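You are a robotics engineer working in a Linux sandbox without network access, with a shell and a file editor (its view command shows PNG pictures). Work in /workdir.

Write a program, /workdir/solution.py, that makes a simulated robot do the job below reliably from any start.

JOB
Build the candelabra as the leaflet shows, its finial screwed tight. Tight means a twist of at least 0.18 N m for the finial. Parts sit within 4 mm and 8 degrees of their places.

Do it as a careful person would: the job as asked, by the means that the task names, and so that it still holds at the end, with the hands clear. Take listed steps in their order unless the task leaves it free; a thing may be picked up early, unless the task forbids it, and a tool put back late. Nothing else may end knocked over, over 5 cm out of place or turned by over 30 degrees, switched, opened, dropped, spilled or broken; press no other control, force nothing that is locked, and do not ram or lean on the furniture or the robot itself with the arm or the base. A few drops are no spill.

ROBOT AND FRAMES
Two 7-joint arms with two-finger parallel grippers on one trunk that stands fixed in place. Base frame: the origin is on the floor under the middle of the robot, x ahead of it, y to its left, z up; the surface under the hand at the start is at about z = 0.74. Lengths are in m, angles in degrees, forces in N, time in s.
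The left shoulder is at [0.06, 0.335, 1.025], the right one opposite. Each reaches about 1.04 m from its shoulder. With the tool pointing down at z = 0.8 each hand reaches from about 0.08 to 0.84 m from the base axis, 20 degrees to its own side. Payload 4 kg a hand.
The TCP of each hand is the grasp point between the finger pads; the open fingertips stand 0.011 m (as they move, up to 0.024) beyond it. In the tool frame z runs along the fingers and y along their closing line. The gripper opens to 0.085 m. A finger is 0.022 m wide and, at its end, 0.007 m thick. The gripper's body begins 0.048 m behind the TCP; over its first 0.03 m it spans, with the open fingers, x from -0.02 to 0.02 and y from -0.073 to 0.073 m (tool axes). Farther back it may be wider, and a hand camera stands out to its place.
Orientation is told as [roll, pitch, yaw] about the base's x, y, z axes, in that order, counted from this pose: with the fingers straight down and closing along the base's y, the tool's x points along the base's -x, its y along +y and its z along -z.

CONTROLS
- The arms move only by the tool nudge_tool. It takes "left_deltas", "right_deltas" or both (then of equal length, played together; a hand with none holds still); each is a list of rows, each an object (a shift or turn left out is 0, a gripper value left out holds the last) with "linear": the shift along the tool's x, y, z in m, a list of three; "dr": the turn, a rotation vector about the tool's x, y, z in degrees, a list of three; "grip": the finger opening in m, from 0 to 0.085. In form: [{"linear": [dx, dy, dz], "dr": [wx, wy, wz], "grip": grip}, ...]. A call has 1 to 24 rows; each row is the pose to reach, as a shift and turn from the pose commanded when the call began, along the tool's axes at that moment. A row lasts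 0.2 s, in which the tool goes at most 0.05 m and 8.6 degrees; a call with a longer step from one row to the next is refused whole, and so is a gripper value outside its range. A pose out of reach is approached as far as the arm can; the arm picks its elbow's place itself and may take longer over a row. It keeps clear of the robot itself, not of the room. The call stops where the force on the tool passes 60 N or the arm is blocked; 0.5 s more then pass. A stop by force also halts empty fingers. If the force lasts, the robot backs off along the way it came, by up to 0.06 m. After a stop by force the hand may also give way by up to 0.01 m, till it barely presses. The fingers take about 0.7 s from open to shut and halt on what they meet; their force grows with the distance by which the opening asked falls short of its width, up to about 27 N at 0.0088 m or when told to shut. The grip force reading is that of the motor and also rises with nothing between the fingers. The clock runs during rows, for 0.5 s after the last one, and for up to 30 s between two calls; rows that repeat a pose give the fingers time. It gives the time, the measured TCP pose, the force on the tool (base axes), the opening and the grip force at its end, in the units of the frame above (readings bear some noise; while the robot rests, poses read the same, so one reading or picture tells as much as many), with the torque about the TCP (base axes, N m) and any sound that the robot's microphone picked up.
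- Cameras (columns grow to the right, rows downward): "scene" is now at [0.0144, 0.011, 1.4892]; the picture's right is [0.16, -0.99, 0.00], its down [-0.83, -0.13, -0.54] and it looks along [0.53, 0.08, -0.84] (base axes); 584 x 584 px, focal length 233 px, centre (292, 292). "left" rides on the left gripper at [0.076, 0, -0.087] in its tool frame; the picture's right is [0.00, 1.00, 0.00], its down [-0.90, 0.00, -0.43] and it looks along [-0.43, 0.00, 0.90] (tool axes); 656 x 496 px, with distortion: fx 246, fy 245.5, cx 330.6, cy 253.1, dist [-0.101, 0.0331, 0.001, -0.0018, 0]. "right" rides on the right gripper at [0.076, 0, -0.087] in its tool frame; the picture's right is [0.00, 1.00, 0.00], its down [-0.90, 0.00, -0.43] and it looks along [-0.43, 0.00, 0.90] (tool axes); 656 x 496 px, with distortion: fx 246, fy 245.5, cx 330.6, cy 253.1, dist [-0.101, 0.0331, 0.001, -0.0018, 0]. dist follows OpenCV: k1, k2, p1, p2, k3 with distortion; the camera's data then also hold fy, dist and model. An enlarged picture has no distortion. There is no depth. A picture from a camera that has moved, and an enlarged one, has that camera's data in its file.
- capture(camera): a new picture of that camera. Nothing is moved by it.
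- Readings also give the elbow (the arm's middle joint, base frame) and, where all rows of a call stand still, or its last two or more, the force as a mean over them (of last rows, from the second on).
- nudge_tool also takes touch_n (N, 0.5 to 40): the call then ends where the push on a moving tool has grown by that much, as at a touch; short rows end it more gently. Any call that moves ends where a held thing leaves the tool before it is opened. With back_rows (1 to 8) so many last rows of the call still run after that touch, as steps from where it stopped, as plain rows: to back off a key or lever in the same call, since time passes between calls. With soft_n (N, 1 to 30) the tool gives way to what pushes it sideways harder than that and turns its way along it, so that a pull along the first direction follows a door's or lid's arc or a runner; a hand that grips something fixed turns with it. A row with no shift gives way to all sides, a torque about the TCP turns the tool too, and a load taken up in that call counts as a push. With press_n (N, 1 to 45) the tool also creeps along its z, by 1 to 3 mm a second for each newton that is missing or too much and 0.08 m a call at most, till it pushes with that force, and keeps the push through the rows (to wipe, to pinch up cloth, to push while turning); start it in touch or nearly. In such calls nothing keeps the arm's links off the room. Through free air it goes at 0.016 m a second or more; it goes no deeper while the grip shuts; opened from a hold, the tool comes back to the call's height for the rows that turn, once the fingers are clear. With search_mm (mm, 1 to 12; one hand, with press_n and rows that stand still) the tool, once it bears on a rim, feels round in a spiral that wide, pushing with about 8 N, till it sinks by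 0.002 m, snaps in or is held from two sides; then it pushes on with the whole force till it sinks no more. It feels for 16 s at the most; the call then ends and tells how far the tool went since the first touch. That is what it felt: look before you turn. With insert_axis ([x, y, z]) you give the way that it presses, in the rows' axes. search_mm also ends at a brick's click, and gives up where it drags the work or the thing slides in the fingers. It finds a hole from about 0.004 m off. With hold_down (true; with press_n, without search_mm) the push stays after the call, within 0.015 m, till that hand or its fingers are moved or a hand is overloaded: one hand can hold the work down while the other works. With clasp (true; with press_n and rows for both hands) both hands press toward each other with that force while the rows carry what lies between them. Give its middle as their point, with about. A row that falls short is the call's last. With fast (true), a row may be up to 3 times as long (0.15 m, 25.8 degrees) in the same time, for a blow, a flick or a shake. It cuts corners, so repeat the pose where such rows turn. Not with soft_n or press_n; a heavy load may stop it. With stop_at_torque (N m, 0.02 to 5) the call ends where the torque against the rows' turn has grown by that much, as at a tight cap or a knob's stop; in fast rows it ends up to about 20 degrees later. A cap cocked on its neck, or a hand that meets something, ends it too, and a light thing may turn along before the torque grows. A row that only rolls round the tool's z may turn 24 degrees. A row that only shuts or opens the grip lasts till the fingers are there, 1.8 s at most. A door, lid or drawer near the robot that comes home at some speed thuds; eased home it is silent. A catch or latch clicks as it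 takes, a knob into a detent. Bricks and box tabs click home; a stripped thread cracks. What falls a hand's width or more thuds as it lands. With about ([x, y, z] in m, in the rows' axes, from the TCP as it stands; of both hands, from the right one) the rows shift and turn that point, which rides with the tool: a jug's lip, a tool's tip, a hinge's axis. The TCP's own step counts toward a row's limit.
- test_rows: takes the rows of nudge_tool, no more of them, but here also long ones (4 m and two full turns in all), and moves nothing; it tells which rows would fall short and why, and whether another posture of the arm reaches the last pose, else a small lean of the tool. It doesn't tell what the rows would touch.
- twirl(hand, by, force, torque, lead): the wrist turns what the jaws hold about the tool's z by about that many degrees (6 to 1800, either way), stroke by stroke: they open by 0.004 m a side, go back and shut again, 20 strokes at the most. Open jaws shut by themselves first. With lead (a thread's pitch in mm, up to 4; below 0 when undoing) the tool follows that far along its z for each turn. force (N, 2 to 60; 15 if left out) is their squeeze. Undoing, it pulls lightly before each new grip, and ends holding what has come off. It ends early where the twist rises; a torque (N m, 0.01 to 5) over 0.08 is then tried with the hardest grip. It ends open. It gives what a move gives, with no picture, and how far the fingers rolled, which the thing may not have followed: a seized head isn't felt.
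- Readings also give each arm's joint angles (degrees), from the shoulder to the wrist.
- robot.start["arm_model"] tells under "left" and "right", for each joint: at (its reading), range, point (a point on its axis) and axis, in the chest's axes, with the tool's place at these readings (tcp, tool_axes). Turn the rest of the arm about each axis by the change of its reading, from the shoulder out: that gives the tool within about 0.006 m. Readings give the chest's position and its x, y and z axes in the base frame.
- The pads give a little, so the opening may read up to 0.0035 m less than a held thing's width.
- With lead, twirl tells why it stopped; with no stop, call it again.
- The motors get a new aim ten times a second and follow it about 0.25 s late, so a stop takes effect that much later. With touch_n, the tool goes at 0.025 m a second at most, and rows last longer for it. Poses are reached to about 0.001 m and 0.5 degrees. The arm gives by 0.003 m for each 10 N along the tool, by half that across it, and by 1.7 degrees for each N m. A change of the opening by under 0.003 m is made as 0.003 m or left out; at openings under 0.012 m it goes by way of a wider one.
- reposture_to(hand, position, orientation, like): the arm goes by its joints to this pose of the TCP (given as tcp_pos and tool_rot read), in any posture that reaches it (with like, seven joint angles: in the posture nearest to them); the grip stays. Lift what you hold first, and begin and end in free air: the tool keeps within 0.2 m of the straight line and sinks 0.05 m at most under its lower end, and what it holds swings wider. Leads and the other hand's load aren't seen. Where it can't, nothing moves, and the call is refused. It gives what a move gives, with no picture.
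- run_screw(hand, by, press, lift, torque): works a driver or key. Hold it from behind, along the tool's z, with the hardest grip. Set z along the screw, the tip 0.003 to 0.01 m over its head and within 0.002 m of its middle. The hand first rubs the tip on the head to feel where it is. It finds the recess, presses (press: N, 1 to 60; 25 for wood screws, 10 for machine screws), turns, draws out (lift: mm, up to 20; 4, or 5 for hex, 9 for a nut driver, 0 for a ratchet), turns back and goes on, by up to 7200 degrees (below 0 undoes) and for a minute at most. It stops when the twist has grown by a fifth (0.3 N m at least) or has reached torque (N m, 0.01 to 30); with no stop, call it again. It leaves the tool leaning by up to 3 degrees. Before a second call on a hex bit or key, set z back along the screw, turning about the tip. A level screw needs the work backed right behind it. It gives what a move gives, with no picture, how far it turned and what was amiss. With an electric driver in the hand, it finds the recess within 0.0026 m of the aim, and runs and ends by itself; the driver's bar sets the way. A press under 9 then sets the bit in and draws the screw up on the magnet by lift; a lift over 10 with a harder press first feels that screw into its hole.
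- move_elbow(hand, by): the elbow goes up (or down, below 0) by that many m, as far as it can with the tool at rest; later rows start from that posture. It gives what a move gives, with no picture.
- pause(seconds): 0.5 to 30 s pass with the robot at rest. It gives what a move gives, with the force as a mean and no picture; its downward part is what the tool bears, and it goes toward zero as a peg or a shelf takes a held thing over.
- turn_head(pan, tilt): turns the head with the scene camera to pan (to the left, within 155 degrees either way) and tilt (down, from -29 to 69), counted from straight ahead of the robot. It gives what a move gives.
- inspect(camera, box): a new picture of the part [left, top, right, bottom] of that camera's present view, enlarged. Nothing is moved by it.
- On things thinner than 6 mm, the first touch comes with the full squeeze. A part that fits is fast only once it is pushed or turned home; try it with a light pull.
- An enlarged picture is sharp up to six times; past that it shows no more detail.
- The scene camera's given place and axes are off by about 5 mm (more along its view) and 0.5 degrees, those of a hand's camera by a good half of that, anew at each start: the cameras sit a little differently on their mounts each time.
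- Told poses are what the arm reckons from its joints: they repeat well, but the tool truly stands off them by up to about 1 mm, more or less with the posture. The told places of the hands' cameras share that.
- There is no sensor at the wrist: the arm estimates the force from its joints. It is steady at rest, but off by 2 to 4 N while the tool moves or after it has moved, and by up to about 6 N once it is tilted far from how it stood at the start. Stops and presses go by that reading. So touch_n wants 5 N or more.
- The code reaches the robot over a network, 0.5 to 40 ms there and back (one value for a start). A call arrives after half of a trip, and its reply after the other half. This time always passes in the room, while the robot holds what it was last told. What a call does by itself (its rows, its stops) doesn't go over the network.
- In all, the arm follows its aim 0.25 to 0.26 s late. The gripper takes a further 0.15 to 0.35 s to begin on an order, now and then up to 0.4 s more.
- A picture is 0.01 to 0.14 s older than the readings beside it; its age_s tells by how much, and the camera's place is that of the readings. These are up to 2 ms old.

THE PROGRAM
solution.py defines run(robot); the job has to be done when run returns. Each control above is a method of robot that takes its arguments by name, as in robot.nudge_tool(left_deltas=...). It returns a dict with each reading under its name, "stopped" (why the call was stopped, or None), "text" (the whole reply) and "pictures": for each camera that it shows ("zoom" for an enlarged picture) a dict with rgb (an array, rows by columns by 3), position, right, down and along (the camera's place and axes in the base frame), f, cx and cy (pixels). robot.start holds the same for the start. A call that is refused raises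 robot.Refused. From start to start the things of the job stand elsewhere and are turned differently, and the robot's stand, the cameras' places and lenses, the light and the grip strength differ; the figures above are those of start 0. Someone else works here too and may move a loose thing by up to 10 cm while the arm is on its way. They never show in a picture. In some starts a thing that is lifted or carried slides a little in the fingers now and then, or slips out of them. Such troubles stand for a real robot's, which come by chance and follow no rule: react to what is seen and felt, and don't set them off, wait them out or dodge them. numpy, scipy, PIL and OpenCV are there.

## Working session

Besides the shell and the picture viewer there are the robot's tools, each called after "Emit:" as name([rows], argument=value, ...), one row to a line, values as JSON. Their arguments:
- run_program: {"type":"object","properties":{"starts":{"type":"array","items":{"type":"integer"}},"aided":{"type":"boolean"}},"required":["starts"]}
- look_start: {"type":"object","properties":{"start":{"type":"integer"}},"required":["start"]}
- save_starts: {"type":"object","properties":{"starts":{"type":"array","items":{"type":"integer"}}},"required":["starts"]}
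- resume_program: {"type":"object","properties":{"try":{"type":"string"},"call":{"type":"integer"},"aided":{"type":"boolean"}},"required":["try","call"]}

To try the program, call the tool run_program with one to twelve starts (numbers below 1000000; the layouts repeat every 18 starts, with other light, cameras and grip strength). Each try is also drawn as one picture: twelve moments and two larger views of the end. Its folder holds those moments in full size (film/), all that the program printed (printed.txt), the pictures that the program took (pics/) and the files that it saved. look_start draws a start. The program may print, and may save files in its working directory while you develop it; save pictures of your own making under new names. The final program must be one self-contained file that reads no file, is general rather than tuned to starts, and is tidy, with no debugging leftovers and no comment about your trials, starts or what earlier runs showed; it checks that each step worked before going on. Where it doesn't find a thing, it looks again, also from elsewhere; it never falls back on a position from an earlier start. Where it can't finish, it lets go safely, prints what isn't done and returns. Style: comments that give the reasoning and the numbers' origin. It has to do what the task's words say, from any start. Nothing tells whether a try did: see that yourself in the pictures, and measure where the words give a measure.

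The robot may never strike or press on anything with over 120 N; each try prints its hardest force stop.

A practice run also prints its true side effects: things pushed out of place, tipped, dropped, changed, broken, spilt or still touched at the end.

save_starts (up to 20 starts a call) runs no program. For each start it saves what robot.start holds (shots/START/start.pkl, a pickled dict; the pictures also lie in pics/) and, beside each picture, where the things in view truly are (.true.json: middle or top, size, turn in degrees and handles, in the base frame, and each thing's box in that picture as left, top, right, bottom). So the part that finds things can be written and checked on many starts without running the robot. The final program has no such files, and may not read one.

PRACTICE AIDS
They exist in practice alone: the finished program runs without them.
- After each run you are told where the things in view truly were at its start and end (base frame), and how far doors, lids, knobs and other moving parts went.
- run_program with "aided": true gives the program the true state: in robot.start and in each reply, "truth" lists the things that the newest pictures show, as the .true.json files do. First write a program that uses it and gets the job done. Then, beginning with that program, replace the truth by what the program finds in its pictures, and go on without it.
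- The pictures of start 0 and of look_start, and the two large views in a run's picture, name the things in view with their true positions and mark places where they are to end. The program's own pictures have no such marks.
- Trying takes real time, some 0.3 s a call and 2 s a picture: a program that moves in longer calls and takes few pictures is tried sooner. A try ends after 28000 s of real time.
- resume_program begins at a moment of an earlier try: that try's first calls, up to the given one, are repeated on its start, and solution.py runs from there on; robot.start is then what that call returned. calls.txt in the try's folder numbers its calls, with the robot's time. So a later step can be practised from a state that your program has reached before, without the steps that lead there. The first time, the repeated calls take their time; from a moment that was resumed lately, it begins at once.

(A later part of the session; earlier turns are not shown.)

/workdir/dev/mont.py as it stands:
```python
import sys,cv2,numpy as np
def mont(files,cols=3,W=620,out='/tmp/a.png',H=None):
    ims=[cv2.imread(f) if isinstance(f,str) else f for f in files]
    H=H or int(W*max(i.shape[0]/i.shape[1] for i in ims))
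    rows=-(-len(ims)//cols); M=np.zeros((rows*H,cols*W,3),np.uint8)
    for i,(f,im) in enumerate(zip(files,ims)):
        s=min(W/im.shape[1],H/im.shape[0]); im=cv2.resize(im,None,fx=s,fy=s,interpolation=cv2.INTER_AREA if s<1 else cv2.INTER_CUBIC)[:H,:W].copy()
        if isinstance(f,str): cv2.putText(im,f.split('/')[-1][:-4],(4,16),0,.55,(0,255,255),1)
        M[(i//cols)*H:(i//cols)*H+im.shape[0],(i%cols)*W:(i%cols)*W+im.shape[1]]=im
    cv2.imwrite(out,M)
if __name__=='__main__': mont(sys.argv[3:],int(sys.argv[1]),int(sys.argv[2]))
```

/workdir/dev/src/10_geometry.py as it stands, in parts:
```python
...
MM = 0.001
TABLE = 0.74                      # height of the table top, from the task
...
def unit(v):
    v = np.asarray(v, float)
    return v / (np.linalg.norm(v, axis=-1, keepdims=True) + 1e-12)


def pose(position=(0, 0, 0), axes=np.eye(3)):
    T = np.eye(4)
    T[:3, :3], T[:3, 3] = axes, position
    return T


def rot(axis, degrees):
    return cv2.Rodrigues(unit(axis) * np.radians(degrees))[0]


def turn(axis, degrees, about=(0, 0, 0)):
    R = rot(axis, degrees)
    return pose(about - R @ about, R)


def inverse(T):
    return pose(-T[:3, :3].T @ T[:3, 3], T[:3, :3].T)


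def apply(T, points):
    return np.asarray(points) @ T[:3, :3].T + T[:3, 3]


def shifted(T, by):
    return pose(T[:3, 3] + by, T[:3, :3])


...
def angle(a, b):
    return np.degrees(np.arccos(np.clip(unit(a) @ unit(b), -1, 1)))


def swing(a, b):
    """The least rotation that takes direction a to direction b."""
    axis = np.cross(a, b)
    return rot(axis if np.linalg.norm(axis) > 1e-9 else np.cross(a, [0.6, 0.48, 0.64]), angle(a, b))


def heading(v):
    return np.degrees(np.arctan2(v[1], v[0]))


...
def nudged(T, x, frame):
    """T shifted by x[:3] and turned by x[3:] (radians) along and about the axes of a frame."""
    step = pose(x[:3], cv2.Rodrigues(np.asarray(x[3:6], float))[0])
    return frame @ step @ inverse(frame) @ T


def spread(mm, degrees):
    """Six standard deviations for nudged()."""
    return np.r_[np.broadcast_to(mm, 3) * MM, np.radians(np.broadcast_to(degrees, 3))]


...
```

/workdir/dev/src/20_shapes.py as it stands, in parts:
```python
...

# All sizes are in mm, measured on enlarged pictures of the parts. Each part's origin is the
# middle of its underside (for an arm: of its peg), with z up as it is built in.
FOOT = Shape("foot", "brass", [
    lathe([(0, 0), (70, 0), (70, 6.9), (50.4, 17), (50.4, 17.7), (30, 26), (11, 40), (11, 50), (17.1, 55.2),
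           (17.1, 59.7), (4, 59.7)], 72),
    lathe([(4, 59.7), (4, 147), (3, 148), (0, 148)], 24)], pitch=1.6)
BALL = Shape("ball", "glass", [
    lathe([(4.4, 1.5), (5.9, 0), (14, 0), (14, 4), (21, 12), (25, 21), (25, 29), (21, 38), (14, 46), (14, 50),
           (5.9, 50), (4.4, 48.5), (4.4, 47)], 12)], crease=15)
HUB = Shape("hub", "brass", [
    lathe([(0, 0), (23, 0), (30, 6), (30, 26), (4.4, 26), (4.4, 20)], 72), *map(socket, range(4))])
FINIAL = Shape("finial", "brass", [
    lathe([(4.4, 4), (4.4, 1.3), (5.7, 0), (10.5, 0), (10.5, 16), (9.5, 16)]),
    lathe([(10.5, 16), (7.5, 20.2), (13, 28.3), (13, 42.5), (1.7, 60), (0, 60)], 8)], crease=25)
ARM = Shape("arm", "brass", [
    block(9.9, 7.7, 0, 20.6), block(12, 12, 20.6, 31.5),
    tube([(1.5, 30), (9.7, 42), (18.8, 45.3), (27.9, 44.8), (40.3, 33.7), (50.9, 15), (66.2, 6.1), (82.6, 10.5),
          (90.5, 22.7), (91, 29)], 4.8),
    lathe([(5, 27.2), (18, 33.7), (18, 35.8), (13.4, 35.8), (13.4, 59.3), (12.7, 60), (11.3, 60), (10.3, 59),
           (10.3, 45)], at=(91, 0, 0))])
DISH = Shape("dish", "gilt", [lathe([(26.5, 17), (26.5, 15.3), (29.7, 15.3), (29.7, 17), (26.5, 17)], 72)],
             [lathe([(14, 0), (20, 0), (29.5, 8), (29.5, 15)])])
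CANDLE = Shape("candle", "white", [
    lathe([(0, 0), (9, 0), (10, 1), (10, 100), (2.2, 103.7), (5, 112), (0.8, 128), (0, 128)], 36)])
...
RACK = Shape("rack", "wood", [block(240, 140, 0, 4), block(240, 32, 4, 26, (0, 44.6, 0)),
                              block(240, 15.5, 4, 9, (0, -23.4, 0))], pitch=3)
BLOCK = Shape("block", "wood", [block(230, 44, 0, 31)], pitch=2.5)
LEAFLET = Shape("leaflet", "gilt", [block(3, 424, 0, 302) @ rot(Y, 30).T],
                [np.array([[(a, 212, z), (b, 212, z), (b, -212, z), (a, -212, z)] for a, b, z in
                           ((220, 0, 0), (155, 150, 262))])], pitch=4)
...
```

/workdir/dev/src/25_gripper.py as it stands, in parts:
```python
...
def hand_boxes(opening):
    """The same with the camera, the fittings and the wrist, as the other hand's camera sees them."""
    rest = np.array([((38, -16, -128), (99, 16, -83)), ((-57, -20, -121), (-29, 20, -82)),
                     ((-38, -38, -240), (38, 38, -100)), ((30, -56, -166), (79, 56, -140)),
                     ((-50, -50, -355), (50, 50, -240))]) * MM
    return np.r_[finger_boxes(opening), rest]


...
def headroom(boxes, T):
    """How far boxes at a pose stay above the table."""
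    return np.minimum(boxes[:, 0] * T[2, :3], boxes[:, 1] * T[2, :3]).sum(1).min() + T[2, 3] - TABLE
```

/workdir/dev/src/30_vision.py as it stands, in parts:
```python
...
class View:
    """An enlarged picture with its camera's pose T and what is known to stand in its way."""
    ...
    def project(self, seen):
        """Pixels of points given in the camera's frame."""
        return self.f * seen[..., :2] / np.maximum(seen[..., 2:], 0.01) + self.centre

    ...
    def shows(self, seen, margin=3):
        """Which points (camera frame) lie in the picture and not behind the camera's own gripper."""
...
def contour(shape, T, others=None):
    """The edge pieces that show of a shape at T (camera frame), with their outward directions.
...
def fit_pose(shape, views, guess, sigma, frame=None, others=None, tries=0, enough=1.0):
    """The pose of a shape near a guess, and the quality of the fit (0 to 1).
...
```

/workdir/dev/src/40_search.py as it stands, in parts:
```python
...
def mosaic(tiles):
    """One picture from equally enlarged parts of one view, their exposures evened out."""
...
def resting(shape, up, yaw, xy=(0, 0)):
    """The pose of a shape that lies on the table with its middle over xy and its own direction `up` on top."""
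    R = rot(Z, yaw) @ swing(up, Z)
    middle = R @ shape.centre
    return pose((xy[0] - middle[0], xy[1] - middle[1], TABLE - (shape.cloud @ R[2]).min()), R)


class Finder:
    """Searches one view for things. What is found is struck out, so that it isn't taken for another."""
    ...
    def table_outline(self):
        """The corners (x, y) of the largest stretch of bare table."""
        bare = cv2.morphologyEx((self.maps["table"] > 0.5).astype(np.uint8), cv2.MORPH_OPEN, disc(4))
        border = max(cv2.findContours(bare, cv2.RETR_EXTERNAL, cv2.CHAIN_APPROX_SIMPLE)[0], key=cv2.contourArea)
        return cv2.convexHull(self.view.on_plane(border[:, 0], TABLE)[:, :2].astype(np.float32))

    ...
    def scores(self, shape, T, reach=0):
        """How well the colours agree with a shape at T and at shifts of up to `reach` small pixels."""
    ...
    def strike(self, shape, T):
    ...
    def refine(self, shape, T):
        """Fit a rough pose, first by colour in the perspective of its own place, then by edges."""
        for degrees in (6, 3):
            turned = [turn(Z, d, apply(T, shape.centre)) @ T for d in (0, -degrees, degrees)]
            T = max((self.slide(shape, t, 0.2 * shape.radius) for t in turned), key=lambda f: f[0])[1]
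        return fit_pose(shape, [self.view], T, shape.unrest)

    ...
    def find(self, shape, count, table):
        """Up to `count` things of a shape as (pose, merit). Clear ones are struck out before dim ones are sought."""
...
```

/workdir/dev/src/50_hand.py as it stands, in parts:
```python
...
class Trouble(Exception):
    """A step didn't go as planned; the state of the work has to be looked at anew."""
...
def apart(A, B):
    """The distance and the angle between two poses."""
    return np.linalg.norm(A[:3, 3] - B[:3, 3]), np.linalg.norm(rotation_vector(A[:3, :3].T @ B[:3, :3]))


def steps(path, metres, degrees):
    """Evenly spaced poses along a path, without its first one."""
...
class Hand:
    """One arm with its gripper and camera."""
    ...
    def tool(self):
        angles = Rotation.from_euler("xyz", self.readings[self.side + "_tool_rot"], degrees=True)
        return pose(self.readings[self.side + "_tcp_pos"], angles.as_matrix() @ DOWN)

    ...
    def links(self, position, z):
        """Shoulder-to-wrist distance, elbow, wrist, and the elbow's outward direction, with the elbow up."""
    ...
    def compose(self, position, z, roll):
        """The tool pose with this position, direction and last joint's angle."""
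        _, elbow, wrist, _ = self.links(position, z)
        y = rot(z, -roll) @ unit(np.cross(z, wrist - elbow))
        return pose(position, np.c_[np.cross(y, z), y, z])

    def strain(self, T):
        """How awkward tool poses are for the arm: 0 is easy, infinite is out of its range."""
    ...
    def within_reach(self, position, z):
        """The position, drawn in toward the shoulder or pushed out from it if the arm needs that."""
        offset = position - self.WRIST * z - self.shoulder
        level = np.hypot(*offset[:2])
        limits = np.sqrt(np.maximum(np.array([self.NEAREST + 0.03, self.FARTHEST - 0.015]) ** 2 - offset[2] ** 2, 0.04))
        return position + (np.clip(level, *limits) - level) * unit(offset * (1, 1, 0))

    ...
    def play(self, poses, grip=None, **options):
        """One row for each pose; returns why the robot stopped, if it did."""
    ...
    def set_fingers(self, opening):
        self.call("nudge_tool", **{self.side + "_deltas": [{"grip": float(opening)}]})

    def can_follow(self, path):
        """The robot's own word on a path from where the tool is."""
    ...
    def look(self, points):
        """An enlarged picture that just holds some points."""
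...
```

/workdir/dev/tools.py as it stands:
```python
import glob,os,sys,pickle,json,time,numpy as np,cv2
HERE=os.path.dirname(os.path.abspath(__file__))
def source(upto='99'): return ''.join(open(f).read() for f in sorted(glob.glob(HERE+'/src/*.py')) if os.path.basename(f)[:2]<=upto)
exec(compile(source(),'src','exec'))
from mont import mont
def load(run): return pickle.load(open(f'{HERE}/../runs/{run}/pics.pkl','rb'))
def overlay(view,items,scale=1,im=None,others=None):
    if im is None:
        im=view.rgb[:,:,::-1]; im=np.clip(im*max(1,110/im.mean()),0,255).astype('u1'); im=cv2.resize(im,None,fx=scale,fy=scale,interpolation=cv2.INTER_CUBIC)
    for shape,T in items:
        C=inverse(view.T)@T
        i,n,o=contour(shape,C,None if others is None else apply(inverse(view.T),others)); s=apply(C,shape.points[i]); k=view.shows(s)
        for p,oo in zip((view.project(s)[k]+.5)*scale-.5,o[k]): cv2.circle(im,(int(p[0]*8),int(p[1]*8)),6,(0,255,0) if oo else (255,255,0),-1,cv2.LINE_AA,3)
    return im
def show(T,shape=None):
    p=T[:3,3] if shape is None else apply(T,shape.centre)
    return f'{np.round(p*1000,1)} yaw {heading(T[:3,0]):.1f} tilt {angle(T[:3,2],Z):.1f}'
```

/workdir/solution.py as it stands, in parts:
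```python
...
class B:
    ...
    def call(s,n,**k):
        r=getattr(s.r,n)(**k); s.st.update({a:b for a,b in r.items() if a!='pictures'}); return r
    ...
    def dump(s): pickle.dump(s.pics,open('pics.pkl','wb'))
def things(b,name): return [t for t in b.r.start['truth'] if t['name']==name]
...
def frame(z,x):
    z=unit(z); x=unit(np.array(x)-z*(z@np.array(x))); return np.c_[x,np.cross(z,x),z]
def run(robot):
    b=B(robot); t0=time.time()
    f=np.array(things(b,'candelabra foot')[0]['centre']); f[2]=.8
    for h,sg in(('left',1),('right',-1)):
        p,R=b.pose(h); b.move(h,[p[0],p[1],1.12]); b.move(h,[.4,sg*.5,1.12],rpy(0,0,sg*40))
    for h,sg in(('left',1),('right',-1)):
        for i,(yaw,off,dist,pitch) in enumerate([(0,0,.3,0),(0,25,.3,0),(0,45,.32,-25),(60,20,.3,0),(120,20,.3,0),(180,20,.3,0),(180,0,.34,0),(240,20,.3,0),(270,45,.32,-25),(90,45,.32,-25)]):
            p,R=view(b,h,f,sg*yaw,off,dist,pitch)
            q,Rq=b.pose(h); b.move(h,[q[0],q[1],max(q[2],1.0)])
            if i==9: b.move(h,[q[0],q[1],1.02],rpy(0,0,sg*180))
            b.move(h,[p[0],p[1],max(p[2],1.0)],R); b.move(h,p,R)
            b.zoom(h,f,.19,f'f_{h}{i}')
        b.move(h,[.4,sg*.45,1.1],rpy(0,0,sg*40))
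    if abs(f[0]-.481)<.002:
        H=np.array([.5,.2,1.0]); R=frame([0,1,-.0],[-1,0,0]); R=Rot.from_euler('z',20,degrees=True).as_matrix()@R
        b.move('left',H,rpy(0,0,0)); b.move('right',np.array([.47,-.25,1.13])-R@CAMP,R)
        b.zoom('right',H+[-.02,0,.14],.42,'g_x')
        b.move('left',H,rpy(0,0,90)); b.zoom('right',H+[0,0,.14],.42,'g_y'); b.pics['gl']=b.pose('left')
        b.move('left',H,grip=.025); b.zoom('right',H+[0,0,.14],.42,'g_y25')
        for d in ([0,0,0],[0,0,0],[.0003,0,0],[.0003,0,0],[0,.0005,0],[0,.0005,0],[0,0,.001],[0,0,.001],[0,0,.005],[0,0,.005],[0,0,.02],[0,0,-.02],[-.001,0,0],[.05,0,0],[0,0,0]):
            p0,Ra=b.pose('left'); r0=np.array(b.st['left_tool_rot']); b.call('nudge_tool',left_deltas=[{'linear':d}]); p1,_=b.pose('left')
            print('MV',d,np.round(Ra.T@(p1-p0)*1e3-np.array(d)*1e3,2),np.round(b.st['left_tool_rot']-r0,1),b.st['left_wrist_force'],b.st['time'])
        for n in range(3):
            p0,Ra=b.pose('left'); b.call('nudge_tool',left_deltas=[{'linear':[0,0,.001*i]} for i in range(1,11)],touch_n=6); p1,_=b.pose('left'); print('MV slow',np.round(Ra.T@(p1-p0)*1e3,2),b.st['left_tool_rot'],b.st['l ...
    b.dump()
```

```bash
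cd /workdir/dev; cat > src/60_plan.py <<'E'


# ---------------------------------------------------------------- the things and their places

class Thing:
    def __init__(self, shape, T):
        self.shape, self.T = shape, T

    @property
    def middle(self):
        return apply(self.T, self.shape.centre)

    @property
    def cloud(self):
        return apply(self.T, self.shape.cloud)

    @property
    def skin(self):
        return apply(self.T, self.shape.skin)

    @property
    def tilt(self):
        return angle(self.T[:3, 2], Z)


class Place:
    """Where a part belongs: at a fixed pose on the part of another place."""

    def __init__(self, shape, base, offset, entry):
        self.shape, self.base, self.offset = shape, base, offset
        self.entry = entry * MM  # how far above its seat the part first meets what it goes on or into
        self.part = None

    @property
    def T(self):
        return self.base.part.T @ self.offset


def places_of_the_leaflet():
    """All places in the leaflet's order; the heights follow from the parts' sizes."""
    foot = Place(FOOT, None, None, 0)
    ball, hub, finial = (Place(shape, foot, pose(Z * height * MM), 148 - height)
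                         for shape, height in ((BALL, 60), (HUB, 110), (FINIAL, 136)))
    arms = [Place(ARM, hub, turn(Z, 90 * k) @ pose(np.array([20.8, 0, 5.6]) * MM), 20.4) for k in range(4)]
    dishes = [Place(DISH, arm, pose(np.array([91, 0, 35.8]) * MM), 24.2) for arm in arms]
    candles = [Place(CANDLE, arm, pose(np.array([91, 0, 40]) * MM), 20) for arm in arms]
    return [foot, ball, hub, finial, *arms, *dishes, *candles]


# ---------------------------------------------------------------- grips

class Grip:
    """A way to hold a shape. `tool` is the tool's pose in the shape's frame.

    The pads close along y on a point that lies `depth` beyond the TCP. The tool comes from the
    shape's top, leaning about y by `pitch`; above 0 that puts the camera over the part.
    """

    def __init__(self, point, y, pitch, depth, width, cost, fine=True):
        z = rot(y, -pitch) @ -Z if abs(y[2]) < 0.5 else rot(Z, pitch) @ X
        self.tool = pose(np.array(point) * MM - depth * MM * z, np.c_[np.cross(y, z), y, z])
        self.width, self.cost = width * MM, cost
        self.fine = fine  # good enough to build the part in with


def grips_of(thing):
    """The grips worth trying on a thing as it lies, the deeper and straighter ones cheaper."""
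    shape, standing = thing.shape, thing.tilt < 35
    level = heading(np.cross(thing.T[2, :3], Z))  # the closing line that is level on a lying part
    around = np.arange(15, 375, 30 if shape is BALL else 15) if standing else (level, level + 180)
    pitches = (0, 30, 45, -30) if standing else (45, -45, 33, -33, 57, -57, 90, -90)

    def round_grips(point, width, depths, azimuths=around, cost=0.0, fine=True):
        return [Grip(point, along(a), p, d, width, cost + 0.3 * k + 0.1 * (p < 0), fine)
                for a in azimuths for p in pitches for k, d in enumerate(depths)]

    if shape is FOOT:
        return round_grips((0, 0, 120), 8, (8,))
    if shape is BALL:
        return round_grips((0, 0, 25), 49, (6, 12))
    if shape is HUB:
        return round_grips((0, 0, 15), 60, (7, 13, 18))
    if shape is DISH:
        return round_grips((0, 0, 14), 59, (9, 14, 18))
    if shape is CANDLE:
        return round_grips((0, 0, 85), 20, (6,) if standing else (17, 23))
    if shape is FINIAL:
        grips = round_grips((0, 0, 35), 26, (8,) if standing else (14, 20.5))
        for grip in grips:  # twirling needs the tool along the finial
            grip.fine = grip.tool[2, 2] < -0.999
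        up = heading(-thing.T[2, :3])
        return grips + [Grip((0, 0, 30), y, up, 10, 60, 2, False) for y in (Z, -Z) if not standing]
    # An arm is built in by the top of its arch, best with the peg toward the camera. Lying, it is
    # taken by its cup, which has to be closed on in the arm's plane.
    sides = (0, 180, 15, 165, -15, 195)
    cup = round_grips((91, 0, 50), 26.8, (17, 20), around if standing else sides, 1, False)
    arch = [Grip((23, 0, 45), y, p, d, 9.6, cost + 0.3 * k) for y, cost in ((Y, 0), (-Y, 0.8))
            for p in (0, 20, -20, 35, -35) for k, d in enumerate((8, 15))]
    return arch + cup if standing else cup


# ---------------------------------------------------------------- planning a pick and a placing

HOVER = 0.09  # from this far back along the tool the hand's camera sees a part past the fingers


def backed(T, distance):
    return shifted(T, -distance * T[:3, 2])


def box_round(points):
    return np.array([[points.min(0), points.max(0)]])


class Plan:
    """A hand takes a thing with a grip and sets it at a goal: a place, or a spot on the table."""

    def __init__(self, hand, thing, grip, goal, place):
        self.hand, self.thing, self.grip, self.goal, self.place = hand, thing, grip, goal, place
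        self.pick, self.put = thing.T @ grip.tool, goal @ grip.tool
        self.opening = self.release = None

    def lift(self, pick):
        """The way out from the pick: clear of any hole the part stands in, then back along the tool."""
        axis = self.thing.T[:3, 2] if self.thing.tilt < 12 else Z
        up = shifted(pick, axis * (0.032 if self.thing.shape in (ARM, CANDLE) else 0.008))
        return [up] if self.thing.shape is FOOT else [up, backed(up, 0.04)]

    def over(self, put):
        """Where the part waits above its goal, off to the side so that the camera sees the goal."""
        if self.place is None:
            return shifted(put, Z * (0.008 if self.thing.shape is FOOT else 0.035))
        return shifted(put, Z * (self.place.entry + 0.022) - 0.04 * unit(put[:3, 0] * (1, 1, 0)))


class Room:
    """All that a hand and its load must keep clear of."""

    def __init__(self, things):
        self.points = np.concatenate([t.cloud for t in things])
        self.tall = self.points[self.points[:, 2] > TABLE + 0.1]

    def clearance(self, hand, T, opening, load=None):
        """The least distance of hand, load and forearm from the things, and of the hand from the table."""
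        boxes = hand_boxes(opening)
        least = min(headroom(boxes, T) + 2 * MM, gap(boxes if load is None else np.r_[boxes, load], T, self.points))
        if load is not None:
            least = min(least, headroom(load, T) + 0.01)
        # The forearm is 0.05 m in radius; as much again at the elbow, whose place the robot picks.
        _, elbow, wrist, _ = hand.links(T[:3, 3], T[:3, 2])
        share = np.clip((self.tall - wrist) @ (elbow - wrist) / hand.FORE ** 2, 0, 1)
        distance = np.linalg.norm(self.tall - wrist - share[:, None] * (elbow - wrist), axis=1)
        return (distance - 0.055 - 0.05 * share).min(initial=least)

    def along(self, hand, path, opening, load=None, pace=0.015, give_up=0.0):
        least = 1
        for T in [path[0]] + steps(path, pace, 8):
            least = min(least, self.clearance(hand, T, opening, load))
            if least < give_up:
                break
        return least

    def route(self, hand, A, B, opening, load=None):
        """The lowest free way between two poses. The arm cuts corners, hence 25 mm to spare on the way."""
        ends = [self.clearance(hand, T, opening, load) for T in (A, B)]
        for height in max(A[2, 3], B[2, 3]) + np.array([-1, 0, 0.03, 0.06, 0.1, 0.15, 0.2, 0.26]):
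            path = hand.route(A, B, height)
            poses = steps(path, 0.02, 10)
            if np.isfinite(hand.strain(np.array(poses[1:-1] or [B]))).mean() < 0.8:
                continue
            for T in poses:
                need = min(0.025, *(end - 2 * MM + 0.3 * apart(T, E)[0] for end, E in zip(ends, (A, B))))
                if self.clearance(hand, T, opening, load) < need:
                    break
            else:
                return path
        return None


def plans(hands, thing, goals, others):
    """The workable plans for a thing, the best first. Goals are (pose, place or None, cost)."""
    shape, room = thing.shape, Room(others)
    grips = [g for g in grips_of(thing) if g.fine or goals[0][1] is None]
    if not grips:
        return
    tools = np.array([g.tool for g in grips])
    picks, puts = thing.T @ tools, np.array([g[0] for g in goals]) @ tools[:, None]
    heights = np.array([0.035 if place is None else place.entry + 0.03 for _, place, _ in goals])
    costs = []
    for hand in hands:
        hovers, overs = picks.copy(), puts.copy()
        hovers[:, :3, 3] += 0.04 * Z - 0.04 * picks[:, :3, 2]
        overs[..., 2, 3] += heights
        # Turning and travelling cost time, and the hand that is at work already is the nearer one.
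        rolls = hand.roll(picks)
        first = (np.maximum(hand.strain(picks), hand.strain(hovers)) + [g.cost for g in grips]
                 + abs(rolls - hand.roll(hand.tool)) / 900 + np.linalg.norm(thing.middle - hand.tool[:3, 3]) / 2)
        costs.append(first[:, None] + np.maximum(hand.strain(puts), hand.strain(overs)) + [g[2] for g in goals]
                     + abs(hand.roll(puts) - rolls[:, None]) / 900)
    costs = np.array(costs)
    checked = {}

    def freedom(plan, at, T, way, load):
        """The best opening for the fingers at a pose, and the clearance on the ways in and out."""
        key = (plan.hand.side, T is plan.goal, *np.round(at[:3].ravel(), 3))
        if key not in checked:
            width, own = plan.grip.width, apply(T, shape.cloud)
            best = (-1, 0)
            if gap(hand_boxes(width + 3 * MM), at, own) > 0:
                for spare in (0.018, 0.009):
                    opening = min(width + spare, FULL)
                    free = room.along(plan.hand, [at, backed(at, HOVER)], opening)
                    free = min(free, *(3 * MM + gap(hand_boxes(opening), backed(at, d), own) for d in (0, 0.015, 0.03)))
                    best = max(best, (free, opening), key=lambda b: min(b[0], 7 * MM))
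                    if best[0] > 7 * MM or best[0] < -0.01:
                        break
            if best[0] > 0:
                best = min(best[0], room.along(plan.hand, [at, *way], width),
                           4 * MM + room.clearance(plan.hand, way[-1], width, load)), best[1]
            checked[key] = best
        return checked[key]

    waiting = []
    for index in np.argsort(costs, axis=None)[:np.isfinite(costs).sum()]:
        while waiting and waiting[0][0] <= costs.flat[index]:
            yield heapq.heappop(waiting)[2]
        h, g, k = np.unravel_index(index, costs.shape)
        plan = Plan(hands[h], thing, grips[g], *goals[k][:2])
        load = box_round(apply(inverse(plan.grip.tool), shape.cloud))
        at_pick, plan.opening = freedom(plan, plan.pick, thing.T, plan.lift(plan.pick), load)
        if at_pick < 2.5 * MM:
            continue
        at_goal, plan.release = freedom(plan, plan.put, plan.goal, [shifted(plan.put, Z * heights[k]), plan.over(plan.put)], load)
        if at_goal >= 2.5 * MM:
            plan.cost = costs.flat[index] + sum(max(0, 1 - free / (7 * MM)) for free in (at_pick, at_goal))
            heapq.heappush(waiting, (plan.cost, index, plan))
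    while waiting:
        yield heapq.heappop(waiting)[2]
E
sed -i '1s/.*/import heapq\nimport itertools/' src/10_geometry.py
cat > src/70_bench.py <<'E'


# ---------------------------------------------------------------- knowing where things are

KIT = {LEAFLET: 1, RACK: 1, BLOCK: 1, FOOT: 1, CANDLE: 4, HUB: 1, DISH: 4, ARM: 4, FINIAL: 1, BALL: 1}
FURNITURE = (LEAFLET, RACK, BLOCK)


def skins(things):
    return np.concatenate([t.skin for t in things if t.shape not in (BALL, LEAFLET)] + [np.zeros((0, 3))])


def cube(middle, half):
    return middle + half * np.array(list(itertools.product((-1, 1), repeat=3)))


class Bench:
    """The two hands, and what is known of the table and the things on it."""

    def __init__(self, robot):
        self.robot = robot
        readings = dict(robot.start)
        self.hands = [Hand(robot, readings, side) for side in ("left", "right")]
        self.places = places_of_the_leaflet()
        self.things = []
        self.table = None
        self.head_error = np.zeros(3)  # what has to be added to a place seen by the head camera

    @property
    def foot(self):
        return self.places[0].part

    @property
    def built(self):
        return [p.part for p in self.places if p.part]

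    def loose(self, shape=None):
        return [t for t in self.things if t not in self.built and t.shape not in FURNITURE and shape in (None, t.shape)]

    def others(self, thing):
        return [t for t in self.things if t is not thing]

    def near(self, thing, distance):
        return [t for t in self.others(thing) if t is not self.hands[0].held and t is not self.hands[1].held
                and np.linalg.norm(t.middle - thing.middle) < distance + t.shape.radius]

    def missing(self):
        return [shape for shape, count in KIT.items() for _ in range(count - sum(t.shape is shape for t in self.things))]

    # -------- travelling

    def travel(self, hand, goal, grip=None):
        """Bring a hand, and what it holds, to a pose; the other hand makes room first."""
        for other in self.hands:
            if other is not hand and apart(other.tool, other.park)[0] > 0.02 and goal is not hand.park:
                self.travel(other, other.park)
        if apart(hand.tool, goal) < (0.5 * MM, 0) and apart(hand.tool, goal)[1] < 0.5 and grip is None:
            return
        load = box_round(apply(hand.hold, hand.held.shape.cloud)) if hand.held else None
        if self.things:
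            path = Room(self.others(hand.held)).route(hand, hand.tool, goal, max(hand.opening, grip or 0), load)
        else:
            path = hand.route(hand.tool, goal, hand.park[2, 3])
        if path is None:
            raise Trouble(f"no free way for the {hand.side} hand")
        hand.move(path[1:], grip=grip)

    def viewpoint(self, hand, point, distance, roll=None):
        """A free pose, fingers down, from which a hand's camera sees a point from about that far above."""
        room = Room(self.others(hand.held))
        roll = np.clip(hand.roll(hand.tool), -100, 100) if roll is None else roll
        for more in (0, 0.05, 0.1, 0.15, 0.2):
            position = point + (distance + more + CAMERA[2]) * Z
            aside = hand.compose(hand.within_reach(position, -Z), -Z, roll)[:3, 0] * (CAMERA[0] - 0.2 * distance)
            T = hand.compose(hand.within_reach(position - aside, -Z), -Z, roll)
            if room.clearance(hand, T, FULL) > 0.025:
                break
        return T

    # -------- finding things

    def search(self, view, shapes):
        """Add the things of these shapes that a view shows besides the known ones."""
        finder = Finder(view)
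        if self.table is None:
            self.table = finder.table_outline()
        for thing in self.things:
            finder.strike(thing.shape, thing.T)
        for shape in dict.fromkeys(shapes):
            found = []
            for holder in (t for t in self.things if shape is CANDLE and t.shape is BLOCK):
                # Candles in their block hide each other, so its holes are tried, the nearest first.
                holes = apply(holder.T, np.array([(x, 0, 6) for x in (-87, -29, 29, 87)]) * MM)
                for hole in sorted(holes, key=lambda p: np.linalg.norm(p - view.T[:3, 3])):
                    T, quality = fit_pose(CANDLE, [view], pose(hole), spread(2, 0.5))
                    if finder.merit(CANDLE, T, quality) > 0.15 and len(found) < shapes.count(CANDLE):
                        found.append((T, 0))
                        finder.strike(CANDLE, T)
            found += finder.find(shape, shapes.count(shape) - len(found), self.table)
            self.things += [Thing(shape, T) for T, _ in found]
            log("found", shape.name, [(np.round(apply(T, shape.centre), 3).tolist(), round(m, 2)) for T, m in found])

    def head_view(self):
        """The whole table, pieced together from enlarged pictures of the head camera."""
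        for hand in self.hands:
            self.travel(hand, hand.park)
        self.hands[0].call("turn_head", pan=3, tilt=56)
        tiles = [self.robot.inspect(camera="scene", box=[u, v, u + 150, v + 150])["pictures"]["zoom"]
                 for v in (150, 285) for u in (82, 217, 352)]
        view = View(mosaic(tiles), np.eye(4))
        view.T = shifted(view.T, self.head_error)
        return view

    def survey(self):
        """Find all that isn't built in, first with the head camera and then from above with the hands."""
        view = self.head_view()
        kept = [h.held for h in self.hands if h.held]
        self.things = []
        self.search(view, [LEAFLET, RACK, BLOCK, FOOT])
        for foot in [t for t in self.things if t.shape is FOOT]:
            if self.foot:
                self.things.remove(foot)
                self.follow_foot(view, foot.middle, 8 * MM)
            else:
                self.places[0].part = foot
        self.things = list(dict.fromkeys(self.things + self.built + kept))
        self.search(view, self.missing())
        for x, y in itertools.product((0.4, 0.62), (0.38, 0.12, -0.12, -0.38)):
            if not self.missing():
                break
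            hand = self.hands[y < 0]
            self.travel(hand, self.viewpoint(hand, np.array([x, y, TABLE]), 0.45), FULL)
            self.search(hand.look(cube(np.array([x, y, TABLE]), (0.2, 0.2, 0.02))), self.missing())
        if not self.foot and FOOT not in self.missing():
            self.places[0].part = self.loose(FOOT)[0]

    def follow_foot(self, view, middle, slack):
        """Carry what is built along to where the foot now stands, turned as the hub and arms show."""
        shift = (middle - self.foot.middle) * (1, 1, 0)
        if np.linalg.norm(shift) < slack:
            return
        finder = Finder(view)
        showing = [t for t in self.built if t.shape in (HUB, ARM)]

        def agreement(move):
            if len(showing) == 1:
                return fit_pose(HUB, [view], move @ showing[0].T, spread(1.5, (0.3, 0.3, 3)))[1]
            return sum(finder.scores(t.shape, move @ t.T, 1).max() for t in showing)

        moves = [turn(Z, d, middle) @ pose(shift) for d in sorted(range(-180, 180, 4), key=abs)]
        move = max(moves[:23] if len(showing) == 1 else moves, key=agreement)
        for thing in self.built:
            thing.T = move @ thing.T

    def calibrate(self, hand):
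        """Learn how a hand's camera really sits, from the foot seen with the wrist turned four ways."""
        for _ in range(3):
            views, seen = [], []
            for roll in (-135, -45, 45, 135):
                self.travel(hand, self.viewpoint(hand, self.foot.T[:3, 3], 0.3, roll * hand.sign), FULL)
                views.append(hand.look(np.r_[cube(self.foot.T[:3, 3], (0.09, 0.09, 0)), self.foot.cloud]))
                seen.append(Finder(views[-1]).refine(FOOT, self.foot.T)[0][:3, 3])
            guess, others = np.mean(seen, axis=0), skins(self.near(self.foot, 0.1))

            def correction(x):
                return nudged(np.eye(4), x, np.eye(4))

            def place(x):
                return [inverse(v.told @ correction(x)) @ pose(np.r_[guess[:2], TABLE] + x[6:]) for v in views]

            x, quality = fit(FOOT, views, place, np.r_[spread(4, 0.4), 0.01, 0.01, 0.0004], None,
                             [apply(inverse(v.T), others) for v in views], (9, 6, 4, 2.5, 1.5, 1, 0.6, 0.6))
            log("calibrate", hand.side, np.round(x[:3] * 1e3, 1), np.round(np.degrees(x[3:6]), 2), guess + x[6:], round(quality, 2))
            if quality > 0.45:
                hand.correction = correction(x)
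                return np.r_[guess[:2] + x[6:8], TABLE]
            self.survey()
        raise Trouble("the foot can't be made out with the hand's camera")

    def locate(self, finder, thing):
        """Fit a loose thing anew, near where it is thought to be; returns the merit of the fit."""
        shape, view, others = thing.shape, finder.view, skins(self.near(thing, 0.1))
        T = finder.refine(shape, thing.T)[0]
        T, quality = fit_pose(shape, [view], T, shape.unrest, others=others, tries=6, enough=0.6)
        if quality < 0.6 and shape not in FURNITURE:  # it may rest on something
            freer = fit_pose(shape, [view], T, spread(4, 8), others=others, tries=12, enough=0.7)
            T, quality = max((T, quality + 0.08), freer, key=lambda f: f[1])
        merit = finder.merit(shape, T, quality)
        log("  locate", shape.name, np.round((apply(T, shape.centre) - thing.middle) * 1e3, 1), "at", np.round(apply(T, shape.centre), 4), "tilt", round(angle(T[:3, 2], Z), 1), "q", round(quality, 2), "merit", round(merit, 2))
        if merit > shape.least:
            thing.T = T
        return merit

    def close_look(self, hand, thing):
        """Look at a loose thing and its neighbours from where the hand is; tells whether it is still there."""
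        view = hand.look(np.r_[cube(thing.middle, (0.09, 0.09, 0)), thing.cloud])
        finder = Finder(view)
        for other in self.near(thing, 0.07):
            if other not in self.built and view.shows(apply(finder.seen_from, other.cloud)).mean() > 0.4:
                self.locate(finder, other)
        keep(view, [(t.shape, t.T) for t in self.near(thing, 0.07)], "before")
        there = self.locate(finder, thing) > thing.shape.least
        keep(view, [(t.shape, t.T) for t in [thing] + self.near(thing, 0.07)], "look_" + thing.shape.name)
        return there

    def in_hand(self, hand, view):
        """Measure how the held part sits in the fingers, where it may have slid or swivelled."""
        shape = hand.held.shape
        T, quality = fit_pose(shape, [view], view.tool @ hand.hold, spread((2, 0.8, 3), (1, 4, 1.5)),
                              view.tool @ pose(Z * 0.01), tries=16, enough=shape.good)
        change = apart(hand.hold, inverse(view.tool) @ T)
        log("  in hand", shape.name, np.round((inverse(view.tool) @ T - hand.hold)[:3, 3] * 1e3, 1), round(change[1], 1), "q", round(quality, 2))
        if quality < 0.5 * shape.good:
            keep(view, [(shape, T)], "lost_" + shape.name)
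            raise Trouble(f"the {shape.name} can't be made out in the fingers")
        hand.hold, hand.held.T = inverse(view.tool) @ T, T
E
cat > src/80_job.py <<'E'


# ---------------------------------------------------------------- the job

class Job(Bench):

    # -------- choosing what to do

    def hub_turn(self):
        """The hub's heading at which the arms will be in easy reach and over nothing else."""
        axis = self.foot.T[:3, 3]
        around = np.concatenate([t.cloud for t in self.things if t not in self.built and t.shape is not HUB
                                 and t.shape not in (RACK, BLOCK)])

        def cost(yaw):
            cups = axis + 0.112 * np.array([along(yaw + 90 * k) for k in range(4)])
            reach = np.linalg.norm((cups - self.hands[0].shoulder)[:, :2], axis=1).max()
            free = min(np.linalg.norm((around - cup)[:, :2], axis=1).min() for cup in cups)
            return max(reach - 0.6, 0) + 0.5 * max(0.08 - free, 0)

        return min(range(0, 90, 5), key=cost)

    def seats(self, thing):
        """The goals at which a part can be built in: each free place, at each turn that suits it."""
        goals = []
        for place in (p for p in self.places if p.shape is thing.shape and not p.part and p.base.part):
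            T = place.T
            if thing.shape is HUB:
                T = pose(T[:3, 3], rot(Z, self.hub_turn()))
            spins = {ARM: (0,), HUB: range(0, 360, 90)}.get(thing.shape, range(0, 360, 20))
            # Far places first: later the arm would have to reach over the near ones.
            nearness = -3 * np.linalg.norm(T[:3, 3] - self.hands[0].shoulder) * (thing.shape is CANDLE)
            goals += [(T @ turn(Z, spin), place, nearness) for spin in spins]
        return goals

    def spots(self, thing, standing):
        """Goals on free stretches of the table that are in easy reach: upright, or lying as it does now."""
        shape = thing.shape
        tree = cKDTree(Room(self.others(thing)).points[:, :2])
        rated = []
        for xy in itertools.product(np.arange(0.25, 0.72, 0.04), np.arange(-0.45, 0.46, 0.04)):
            free = min(tree.query(xy)[0], cv2.pointPolygonTest(self.table, xy, True)) - shape.radius * (0.3 if shape is CANDLE else 1)
            reach = np.linalg.norm([xy - h.shoulder[:2] for h in self.hands], axis=1)
            if free > 0.02 and np.linalg.norm(xy - self.foot.middle[:2]) > 0.14 + shape.radius:
                rated.append((8 * max(0.06 - free, 0) + 3 * max(reach.max() - 0.66, 0) * (shape is not ARM)
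                              + 3 * max(abs(reach.min() - 0.5) - 0.1, 0) + np.linalg.norm(xy - thing.middle[:2]), xy))
        chosen = []
        for cost, xy in sorted(rated):
            if len(chosen) < 12 and all(np.hypot(*np.subtract(xy, other)) > 0.07 for _, other in chosen):
                chosen.append((cost, xy))
        up = shape.upright if standing else thing.T[2, :3]
        return [(resting(shape, up, yaw, xy), None, cost) for cost, xy in chosen for yaw in range(0, 360, 20)]

    def first_plan(self, thing, goals):
        """The best plan that the robot itself thinks it can follow."""
        if not goals:
            return None
        room = Room(self.others(thing))
        for plan in itertools.islice(plans(self.hands, thing, goals, self.others(thing)), 8):
            hand, lift, over = plan.hand, plan.lift(plan.pick), plan.over(plan.put)
            there = Room(self.things).route(hand, hand.tool, backed(plan.pick, HOVER), plan.opening)
            load = box_round(apply(inverse(plan.grip.tool), thing.shape.cloud))
            carry = there and room.route(hand, lift[-1], over, plan.grip.width, load)
            if carry and hand.can_follow([*there[1:], plan.pick, *lift[:-1], *carry, plan.put]):
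                return plan
            log("  rejected", hand.side, bool(there), bool(carry))
        return None

    def plan_for(self, thing):
        """Build the part in if one grip will do; else stand it up, or lay it where it can be stood up."""
        plan = self.first_plan(thing, self.seats(thing))
        return plan or self.first_plan(thing, self.spots(thing, True)) or self.first_plan(thing, self.spots(thing, False))

    # -------- taking and setting down

    def take(self, thing, planner):
        """Look at a thing from just above, take it and lift it. Returns the plan that was followed."""
        plan, looked = planner(thing), False
        for _ in range(5):
            if plan is None:
                raise Trouble(f"no way to take the {thing.shape.name}")
            hand, hover = plan.hand, backed(plan.pick, HOVER)
            log("plan", thing.shape.name, hand.side, "tilt", round(angle(plan.pick[:3, 2], -Z)), round(angle(plan.put[:3, 2], -Z)), "roll", round(hand.roll(plan.pick)), round(hand.roll(plan.put)), "open", plan.opening, plan.release, "cost", round(plan.cost, 2), "to", np.round(plan.goal[:3, 3], 3), bool(plan.place))
            distance, degrees = apart(hand.tool, hover)
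            if looked and distance < 0.035 and degrees < 32:
                break
            self.travel(hand, hover, plan.opening)
            if not self.close_look(hand, thing):
                raise Trouble(f"the {thing.shape.name} isn't where it was")
            plan, looked = planner(thing), True
        else:
            raise Trouble(f"no grip on the {thing.shape.name} bears a closer look")
        hand.move([hover, backed(plan.pick, 0.05)], 0.025, plan.opening)
        hand.move([plan.pick], 0.005, touch_n=8)
        hand.set_fingers(0)
        log("  gripped", hand.opening, posture_text(hand))
        # The pads give, so the opening reads up to 3.5 mm too little.
        if not -4.5 * MM < hand.opening - plan.grip.width < 3 * MM:
            hand.set_fingers(plan.opening)
            raise Trouble(f"the fingers didn't close on the {thing.shape.name}")
        hand.held, hand.hold = thing, inverse(hand.tool) @ thing.T
        hand.hold[1, 3] = inverse(plan.grip.tool)[1, 3]  # the fingers have centred it
        lift = plan.lift(hand.tool)
        hand.move(lift[:1], 0.008)
        if lift[1:]:
            hand.move(lift[1:], 0.02)
        return plan

    def lower(self, hand, goal, entry):
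        """Bring the held part down onto a goal, slowly at the mouth and the seat; returns the way left."""
        put, up = goal @ inverse(hand.hold), goal[:3, 2] if entry else Z
        hand.move([shifted(put, up * (entry + 0.02)), shifted(put, up * (entry + 4 * MM))], 0.015)
        log("  above", np.round((hand.tool[:3, 3] - put[:3, 3]) * 1e3, 1))
        # The arm stops 0.25 s late and is 3.3 N/mm stiff: at 1 mm a row it adds 4 N to the 6 N of the touch.
        mouth = np.arange(entry + 2.5 * MM, max(entry - 5 * MM, 3 * MM), -1.5 * MM)
        shaft = np.arange(entry - 8 * MM, 4 * MM, -4 * MM)
        heights = np.r_[mouth, shaft, np.arange(3 * MM, -1.6 * MM, -1 * MM)]
        stopped = hand.play([shifted(put, up * h) for h in heights], touch_n=6)
        left = (hand.tool[:3, 3] - put[:3, 3]) @ up
        log("  lowered", np.round((hand.tool[:3, 3] - put[:3, 3]) * 1e3, 1), stopped, hand.readings[hand.side + "_wrist_force"], posture_text(hand))
        return left

    def let_go(self, hand, opening):
        """Open the fingers and draw them back; the part stays where it was held."""
        hand.held.T = hand.tool @ hand.hold
        hand.held = None
        hand.set_fingers(opening)
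        hand.move([backed(hand.tool, 0.03), backed(hand.tool, HOVER)], 0.02)

    def set_down(self, plan):
        hand, thing = plan.hand, plan.thing
        self.travel(hand, plan.over(plan.put))
        view = hand.look(np.r_[apply(hand.tool @ hand.hold, thing.shape.cloud), apply(plan.goal, thing.shape.cloud)])
        self.in_hand(hand, view)
        keep(view, [(thing.shape, thing.T)], "down_" + thing.shape.name)
        if self.lower(hand, self.nearest_turn(thing, plan.goal), 0) > 4 * MM:
            raise Trouble(f"something is in the way where the {thing.shape.name} was to be set down")
        self.let_go(hand, plan.release)

    @staticmethod
    def nearest_turn(thing, goal):
        """A round part fits at any turn about its axis: keep the one it has."""
        if thing.shape is ARM:
            return goal
        return pose(goal[:3, 3], swing(thing.T[:3, 2], goal[:3, 2]) @ thing.T[:3, :3])

    # -------- building in

    def measure_base(self, view, place, held):
        """Fit the part that a place is on, and carry the rest of the candelabra along with it."""
        base = place.base.part
        others = skins([t for t in self.built if t is not base] + [held])
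        sigma = {FOOT: spread((3, 3, 1), 0.1), HUB: spread((3, 3, 1), (0.3, 0.3, 3)), ARM: spread((3, 3, 1.5), 1.5)}[base.shape]
        T, quality = fit_pose(base.shape, [view], base.T, sigma, others=others, tries=10, enough=0.55)
        log("  base", base.shape.name, np.round((T - base.T)[:3, 3] * 1e3, 1), round(apart(T, base.T)[1], 1), "at", np.round(T[:3, 3], 4), "q", round(quality, 2))
        keep(view, [(base.shape, T), (held.shape, held.T)], "over_" + held.shape.name, others)
        if quality < 0.35:
            raise Trouble(f"the {base.shape.name} isn't where it was")
        shift = (T - base.T)[:3, 3] * (1, 1, 0)
        for thing in self.built:
            thing.T = shifted(thing.T, shift * (base.shape is not ARM))
        base.T = T

    def insert(self, plan):
        """Seat the held part, aiming by one picture that shows both it and its place."""
        hand, thing, place = plan.hand, plan.thing, plan.place
        for attempt in range(4):
            self.travel(hand, plan.over(plan.put))
            view = hand.look(np.r_[apply(hand.tool @ hand.hold, thing.shape.cloud), place.base.part.cloud])
            self.in_hand(hand, view)
            self.measure_base(view, place, thing)
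            left = self.lower(hand, self.nearest_turn(thing, place.T), place.entry)
            if thing.shape is FINIAL or left < 2.5 * MM:
                return
            hand.move([shifted(hand.tool, Z * (place.entry - left + 0.015))], 0.008)
        raise Trouble(f"the {thing.shape.name} doesn't go into its place")

    def seated(self, view, place):
        """Fit a built part, and tell whether it sits at its place."""
        thing = place.part
        goal = self.nearest_turn(thing, place.T)
        others = skins([t for t in self.built if t is not thing])
        T, quality = fit_pose(thing.shape, [view], goal, spread(1.5, 2), others=others, tries=6, enough=thing.shape.good)
        distance = np.linalg.norm(apply(T, thing.shape.centre) - apply(goal, thing.shape.centre))
        log("  seated", thing.shape.name, np.round((T - goal)[:3, 3] * 1e3, 1), round(apart(T, goal)[1], 1), "q", round(quality, 2))
        keep(view, [(thing.shape, T)], "seated_" + thing.shape.name, others)
        thing.T = T
        return quality > 0.5 * thing.shape.good and distance < 3.5 * MM and apart(T, goal)[1] < 7

    def screw(self, hand):
        for _ in range(4):
            reply = hand.call("twirl", hand=hand.side, by=1800, force=20, torque=0.3, lead=1.25)
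            log("TWIRL", reply["text"][:900])
            keep(hand.look(cube(hand.tool[:3, 3] - 0.03 * Z, 0.04)), [], "twirl")
            if reply["stopped"]:
                break

    def install(self, shape):
        """One step nearer to having a part of this shape built in."""
        loose = self.loose(shape)
        if not loose:
            raise Trouble(f"no {shape.name} is to be found")
        plan = self.take(min(loose, key=lambda t: (t.tilt > 35, np.linalg.norm(t.middle - self.foot.middle))), self.plan_for)
        hand, thing, place = plan.hand, plan.thing, plan.place
        if place is None:
            return self.set_down(plan)
        self.insert(plan)
        if shape is FINIAL:
            self.screw(hand)
        self.let_go(hand, plan.release)
        place.part = thing
        if not self.seated(hand.look(cube(thing.middle, 0.7 * shape.radius)), place):
            log("NOT SEATED")

    def build(self):
        self.survey()
        feet = [self.calibrate(hand) for hand in self.hands[::-1]]
        self.head_error = (np.mean(feet, axis=0) - self.foot.T[:3, 3]) * (1, 1, 0)
        for thing in self.things:
            thing.T = shifted(thing.T, self.head_error)
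        self.table = self.table + self.head_error[:2].astype(np.float32)
        while todo := [p for p in self.places if not p.part]:
            self.install(todo[0].shape)
        for hand in self.hands:
            self.travel(hand, hand.park)


def run(robot):
    Job(robot).build()
E
cat > src/95_dev.py <<'E'


import time, pickle, traceback
LOG = open("log.txt", "w")
KEPT = [0]
CLOCK = [None]
def log(*a):
    print(f"[{CLOCK[0].hands[0].readings['time'] if CLOCK[0] else 0:.0f} {time.process_time():.0f}]", *a, file=LOG, flush=True)
def keep(view, items, name, others=None):
    if name == "before": return
    KEPT[0] += 1
    im = view.rgb[:, :, ::-1]; im = np.clip(im * max(1, 110 / im.mean()), 0, 255).astype("u1").copy()
    for shape, T in items:
        C = inverse(view.T) @ T
        i, n, o = contour(shape, C, None if others is None else apply(inverse(view.T), others)); s = apply(C, shape.points[i]); k = view.shows(s)
        for p, oo in zip(view.project(s)[k], o[k]): cv2.circle(im, (int(p[0] * 8), int(p[1] * 8)), 6, (0, 255, 0) if oo else (255, 255, 0), -1, cv2.LINE_AA, 3)
    cv2.imwrite(f"k{KEPT[0]:03d}_{name}.jpg", im)
    d = dict(view.__dict__); d.pop("level"); d["rgb"] = view.rgb.astype("f2")
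    pickle.dump((d, [(s.name, T) for s, T in items], [(t.shape.name, t.T) for t in CLOCK[0].things]), open(f"k{KEPT[0]:03d}_{name}.pkl", "wb"))
    log("    kept", KEPT[0], name)
def posture_text(hand):
    T = hand.tool
    return f"q {hand.readings[hand.side + '_joint angles']} roll {hand.roll(T):.0f} elbow off {np.round(hand.readings[hand.side + '_elbow'] - hand.links(T[:3, 3], T[:3, 2])[1], 2)}"
_init = Bench.__init__
def _hooked(self, robot):
    _init(self, robot); CLOCK[0] = self
Bench.__init__ = _hooked
_run = run
def run(robot):
    try: _run(robot)
    except Exception:
        log(traceback.format_exc()); print(traceback.format_exc()[-400:])
E
python3 - <<'E'
s=open('/workdir/dev/src/20_shapes.py').read()
s+='''    S.upright, S.least, S.good = Z, 0.15, 0.6
ARM.upright = rot(Y, -2.3) @ Z
BALL.least, BALL.good = 0.1, 0.5
'''
open('/workdir/dev/src/20_shapes.py','w').write(s)
s=open('/workdir/dev/tools.py').read().replace("exec(compile(source(),","def log(*a): print(*a)\ndef keep(*a): pass\nexec(compile(source('90'),")
open('/workdir/dev/tools.py','w').write(s)
E
cat > mk.sh <<'E'
#!/bin/sh
cd /workdir/dev; cat src/*.py > ../solution.py; python3 -m py_compile ../solution.py && wc -l ../solution.py
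E
chmod +x mk.sh; ./mk.sh
cat > t13.py <<'E'
from tools import *
g=Grip((0,0,0),Y,30,0,1,0); print(g.tool.round(2)); print(Grip((23,0,45),Y,0,8,1,0).tool.round(3)); print(resting(ARM,ARM.upright,0).round(3), ARM.cloud[(ARM.cloud@resting(ARM,ARM.upright,0)[2,:3]).argsort()[:8]].round(4))
print(Grip((0,0,30),Z,40,10,60,2).tool.round(2))
E
python3 t13.py
```

```text
1528 ../solution.py
[[-0.87  0.    0.5   0.  ]
 [ 0.    1.    0.    0.  ]
 [-0.5   0.   -0.87  0.  ]
 [ 0.    0.    0.    1.  ]]
[[-1.     0.     0.     0.023]
 [ 0.     1.     0.     0.   ]
 [ 0.     0.    -1.     0.053]
 [ 0.     0.     0.     1.   ]]
[[ 0.999  0.     0.04  -0.053]
 [ 0.     1.     0.     0.   ]
 [-0.04   0.     0.999  0.741]
 [ 0.     0.     0.     1.   ]] [[ 0.0656  0.      0.0013]
 [ 0.0678 -0.0012  0.0021]
 [ 0.0646 -0.0012  0.0021]
 [ 0.0678  0.0018  0.0023]
 [ 0.0646  0.0018  0.0023]
 [ 0.005  -0.0038  0.    ]
 [ 0.005   0.0021  0.    ]
 [ 0.005  -0.0013  0.    ]]
[[-0.64  0.    0.77 -0.01]
 [ 0.77  0.    0.64 -0.01]
 [ 0.    1.    0.    0.03]
 [ 0.    0.    0.    1.  ]]
```

```bash
cd /workdir/dev; python3 - <<'E'
import re
def sub(f,a,b):
    s=open('src/'+f).read(); assert a in s,(f,a); open('src/'+f,'w').write(s.replace(a,b))
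sub('60_plan.py','rot(y, -pitch) @ -Z','rot(y, pitch) @ -Z')
sub('80_job.py','.get(thing.shape, range(0, 360, 20))','.get(thing.shape, ROUND)')
sub('80_job.py','for yaw in range(0, 360, 20)]','for yaw in ROUND]')
sub('70_bench.py','''        if apart(hand.tool, goal) < (0.5 * MM, 0) and apart(hand.tool, goal)[1] < 0.5 and grip is None:
''','''        distance, degrees = apart(hand.tool, goal)
        if distance < 2 * MM and degrees < 1 and grip is None:
''')
E
cat > ed.py <<'E'
def sub(f,a,b):
    p='/workdir/dev/src/'+f; s=open(p).read(); assert s.count(a)>=1,(f,a); open(p,'w').write(s.replace(a,b))
def cut(f,a,b,new):
    p='/workdir/dev/src/'+f; s=open(p).read(); i=s.index(a); j=s.index(b,i+1) if b else len(s); open(p,'w').write(s[:i]+new+s[j:])
E
./mk.sh; python3 -m pyflakes ../solution.py 2>&1 | head
```

```text
1529 ../solution.py
python3.13: No module named pyflakes
```

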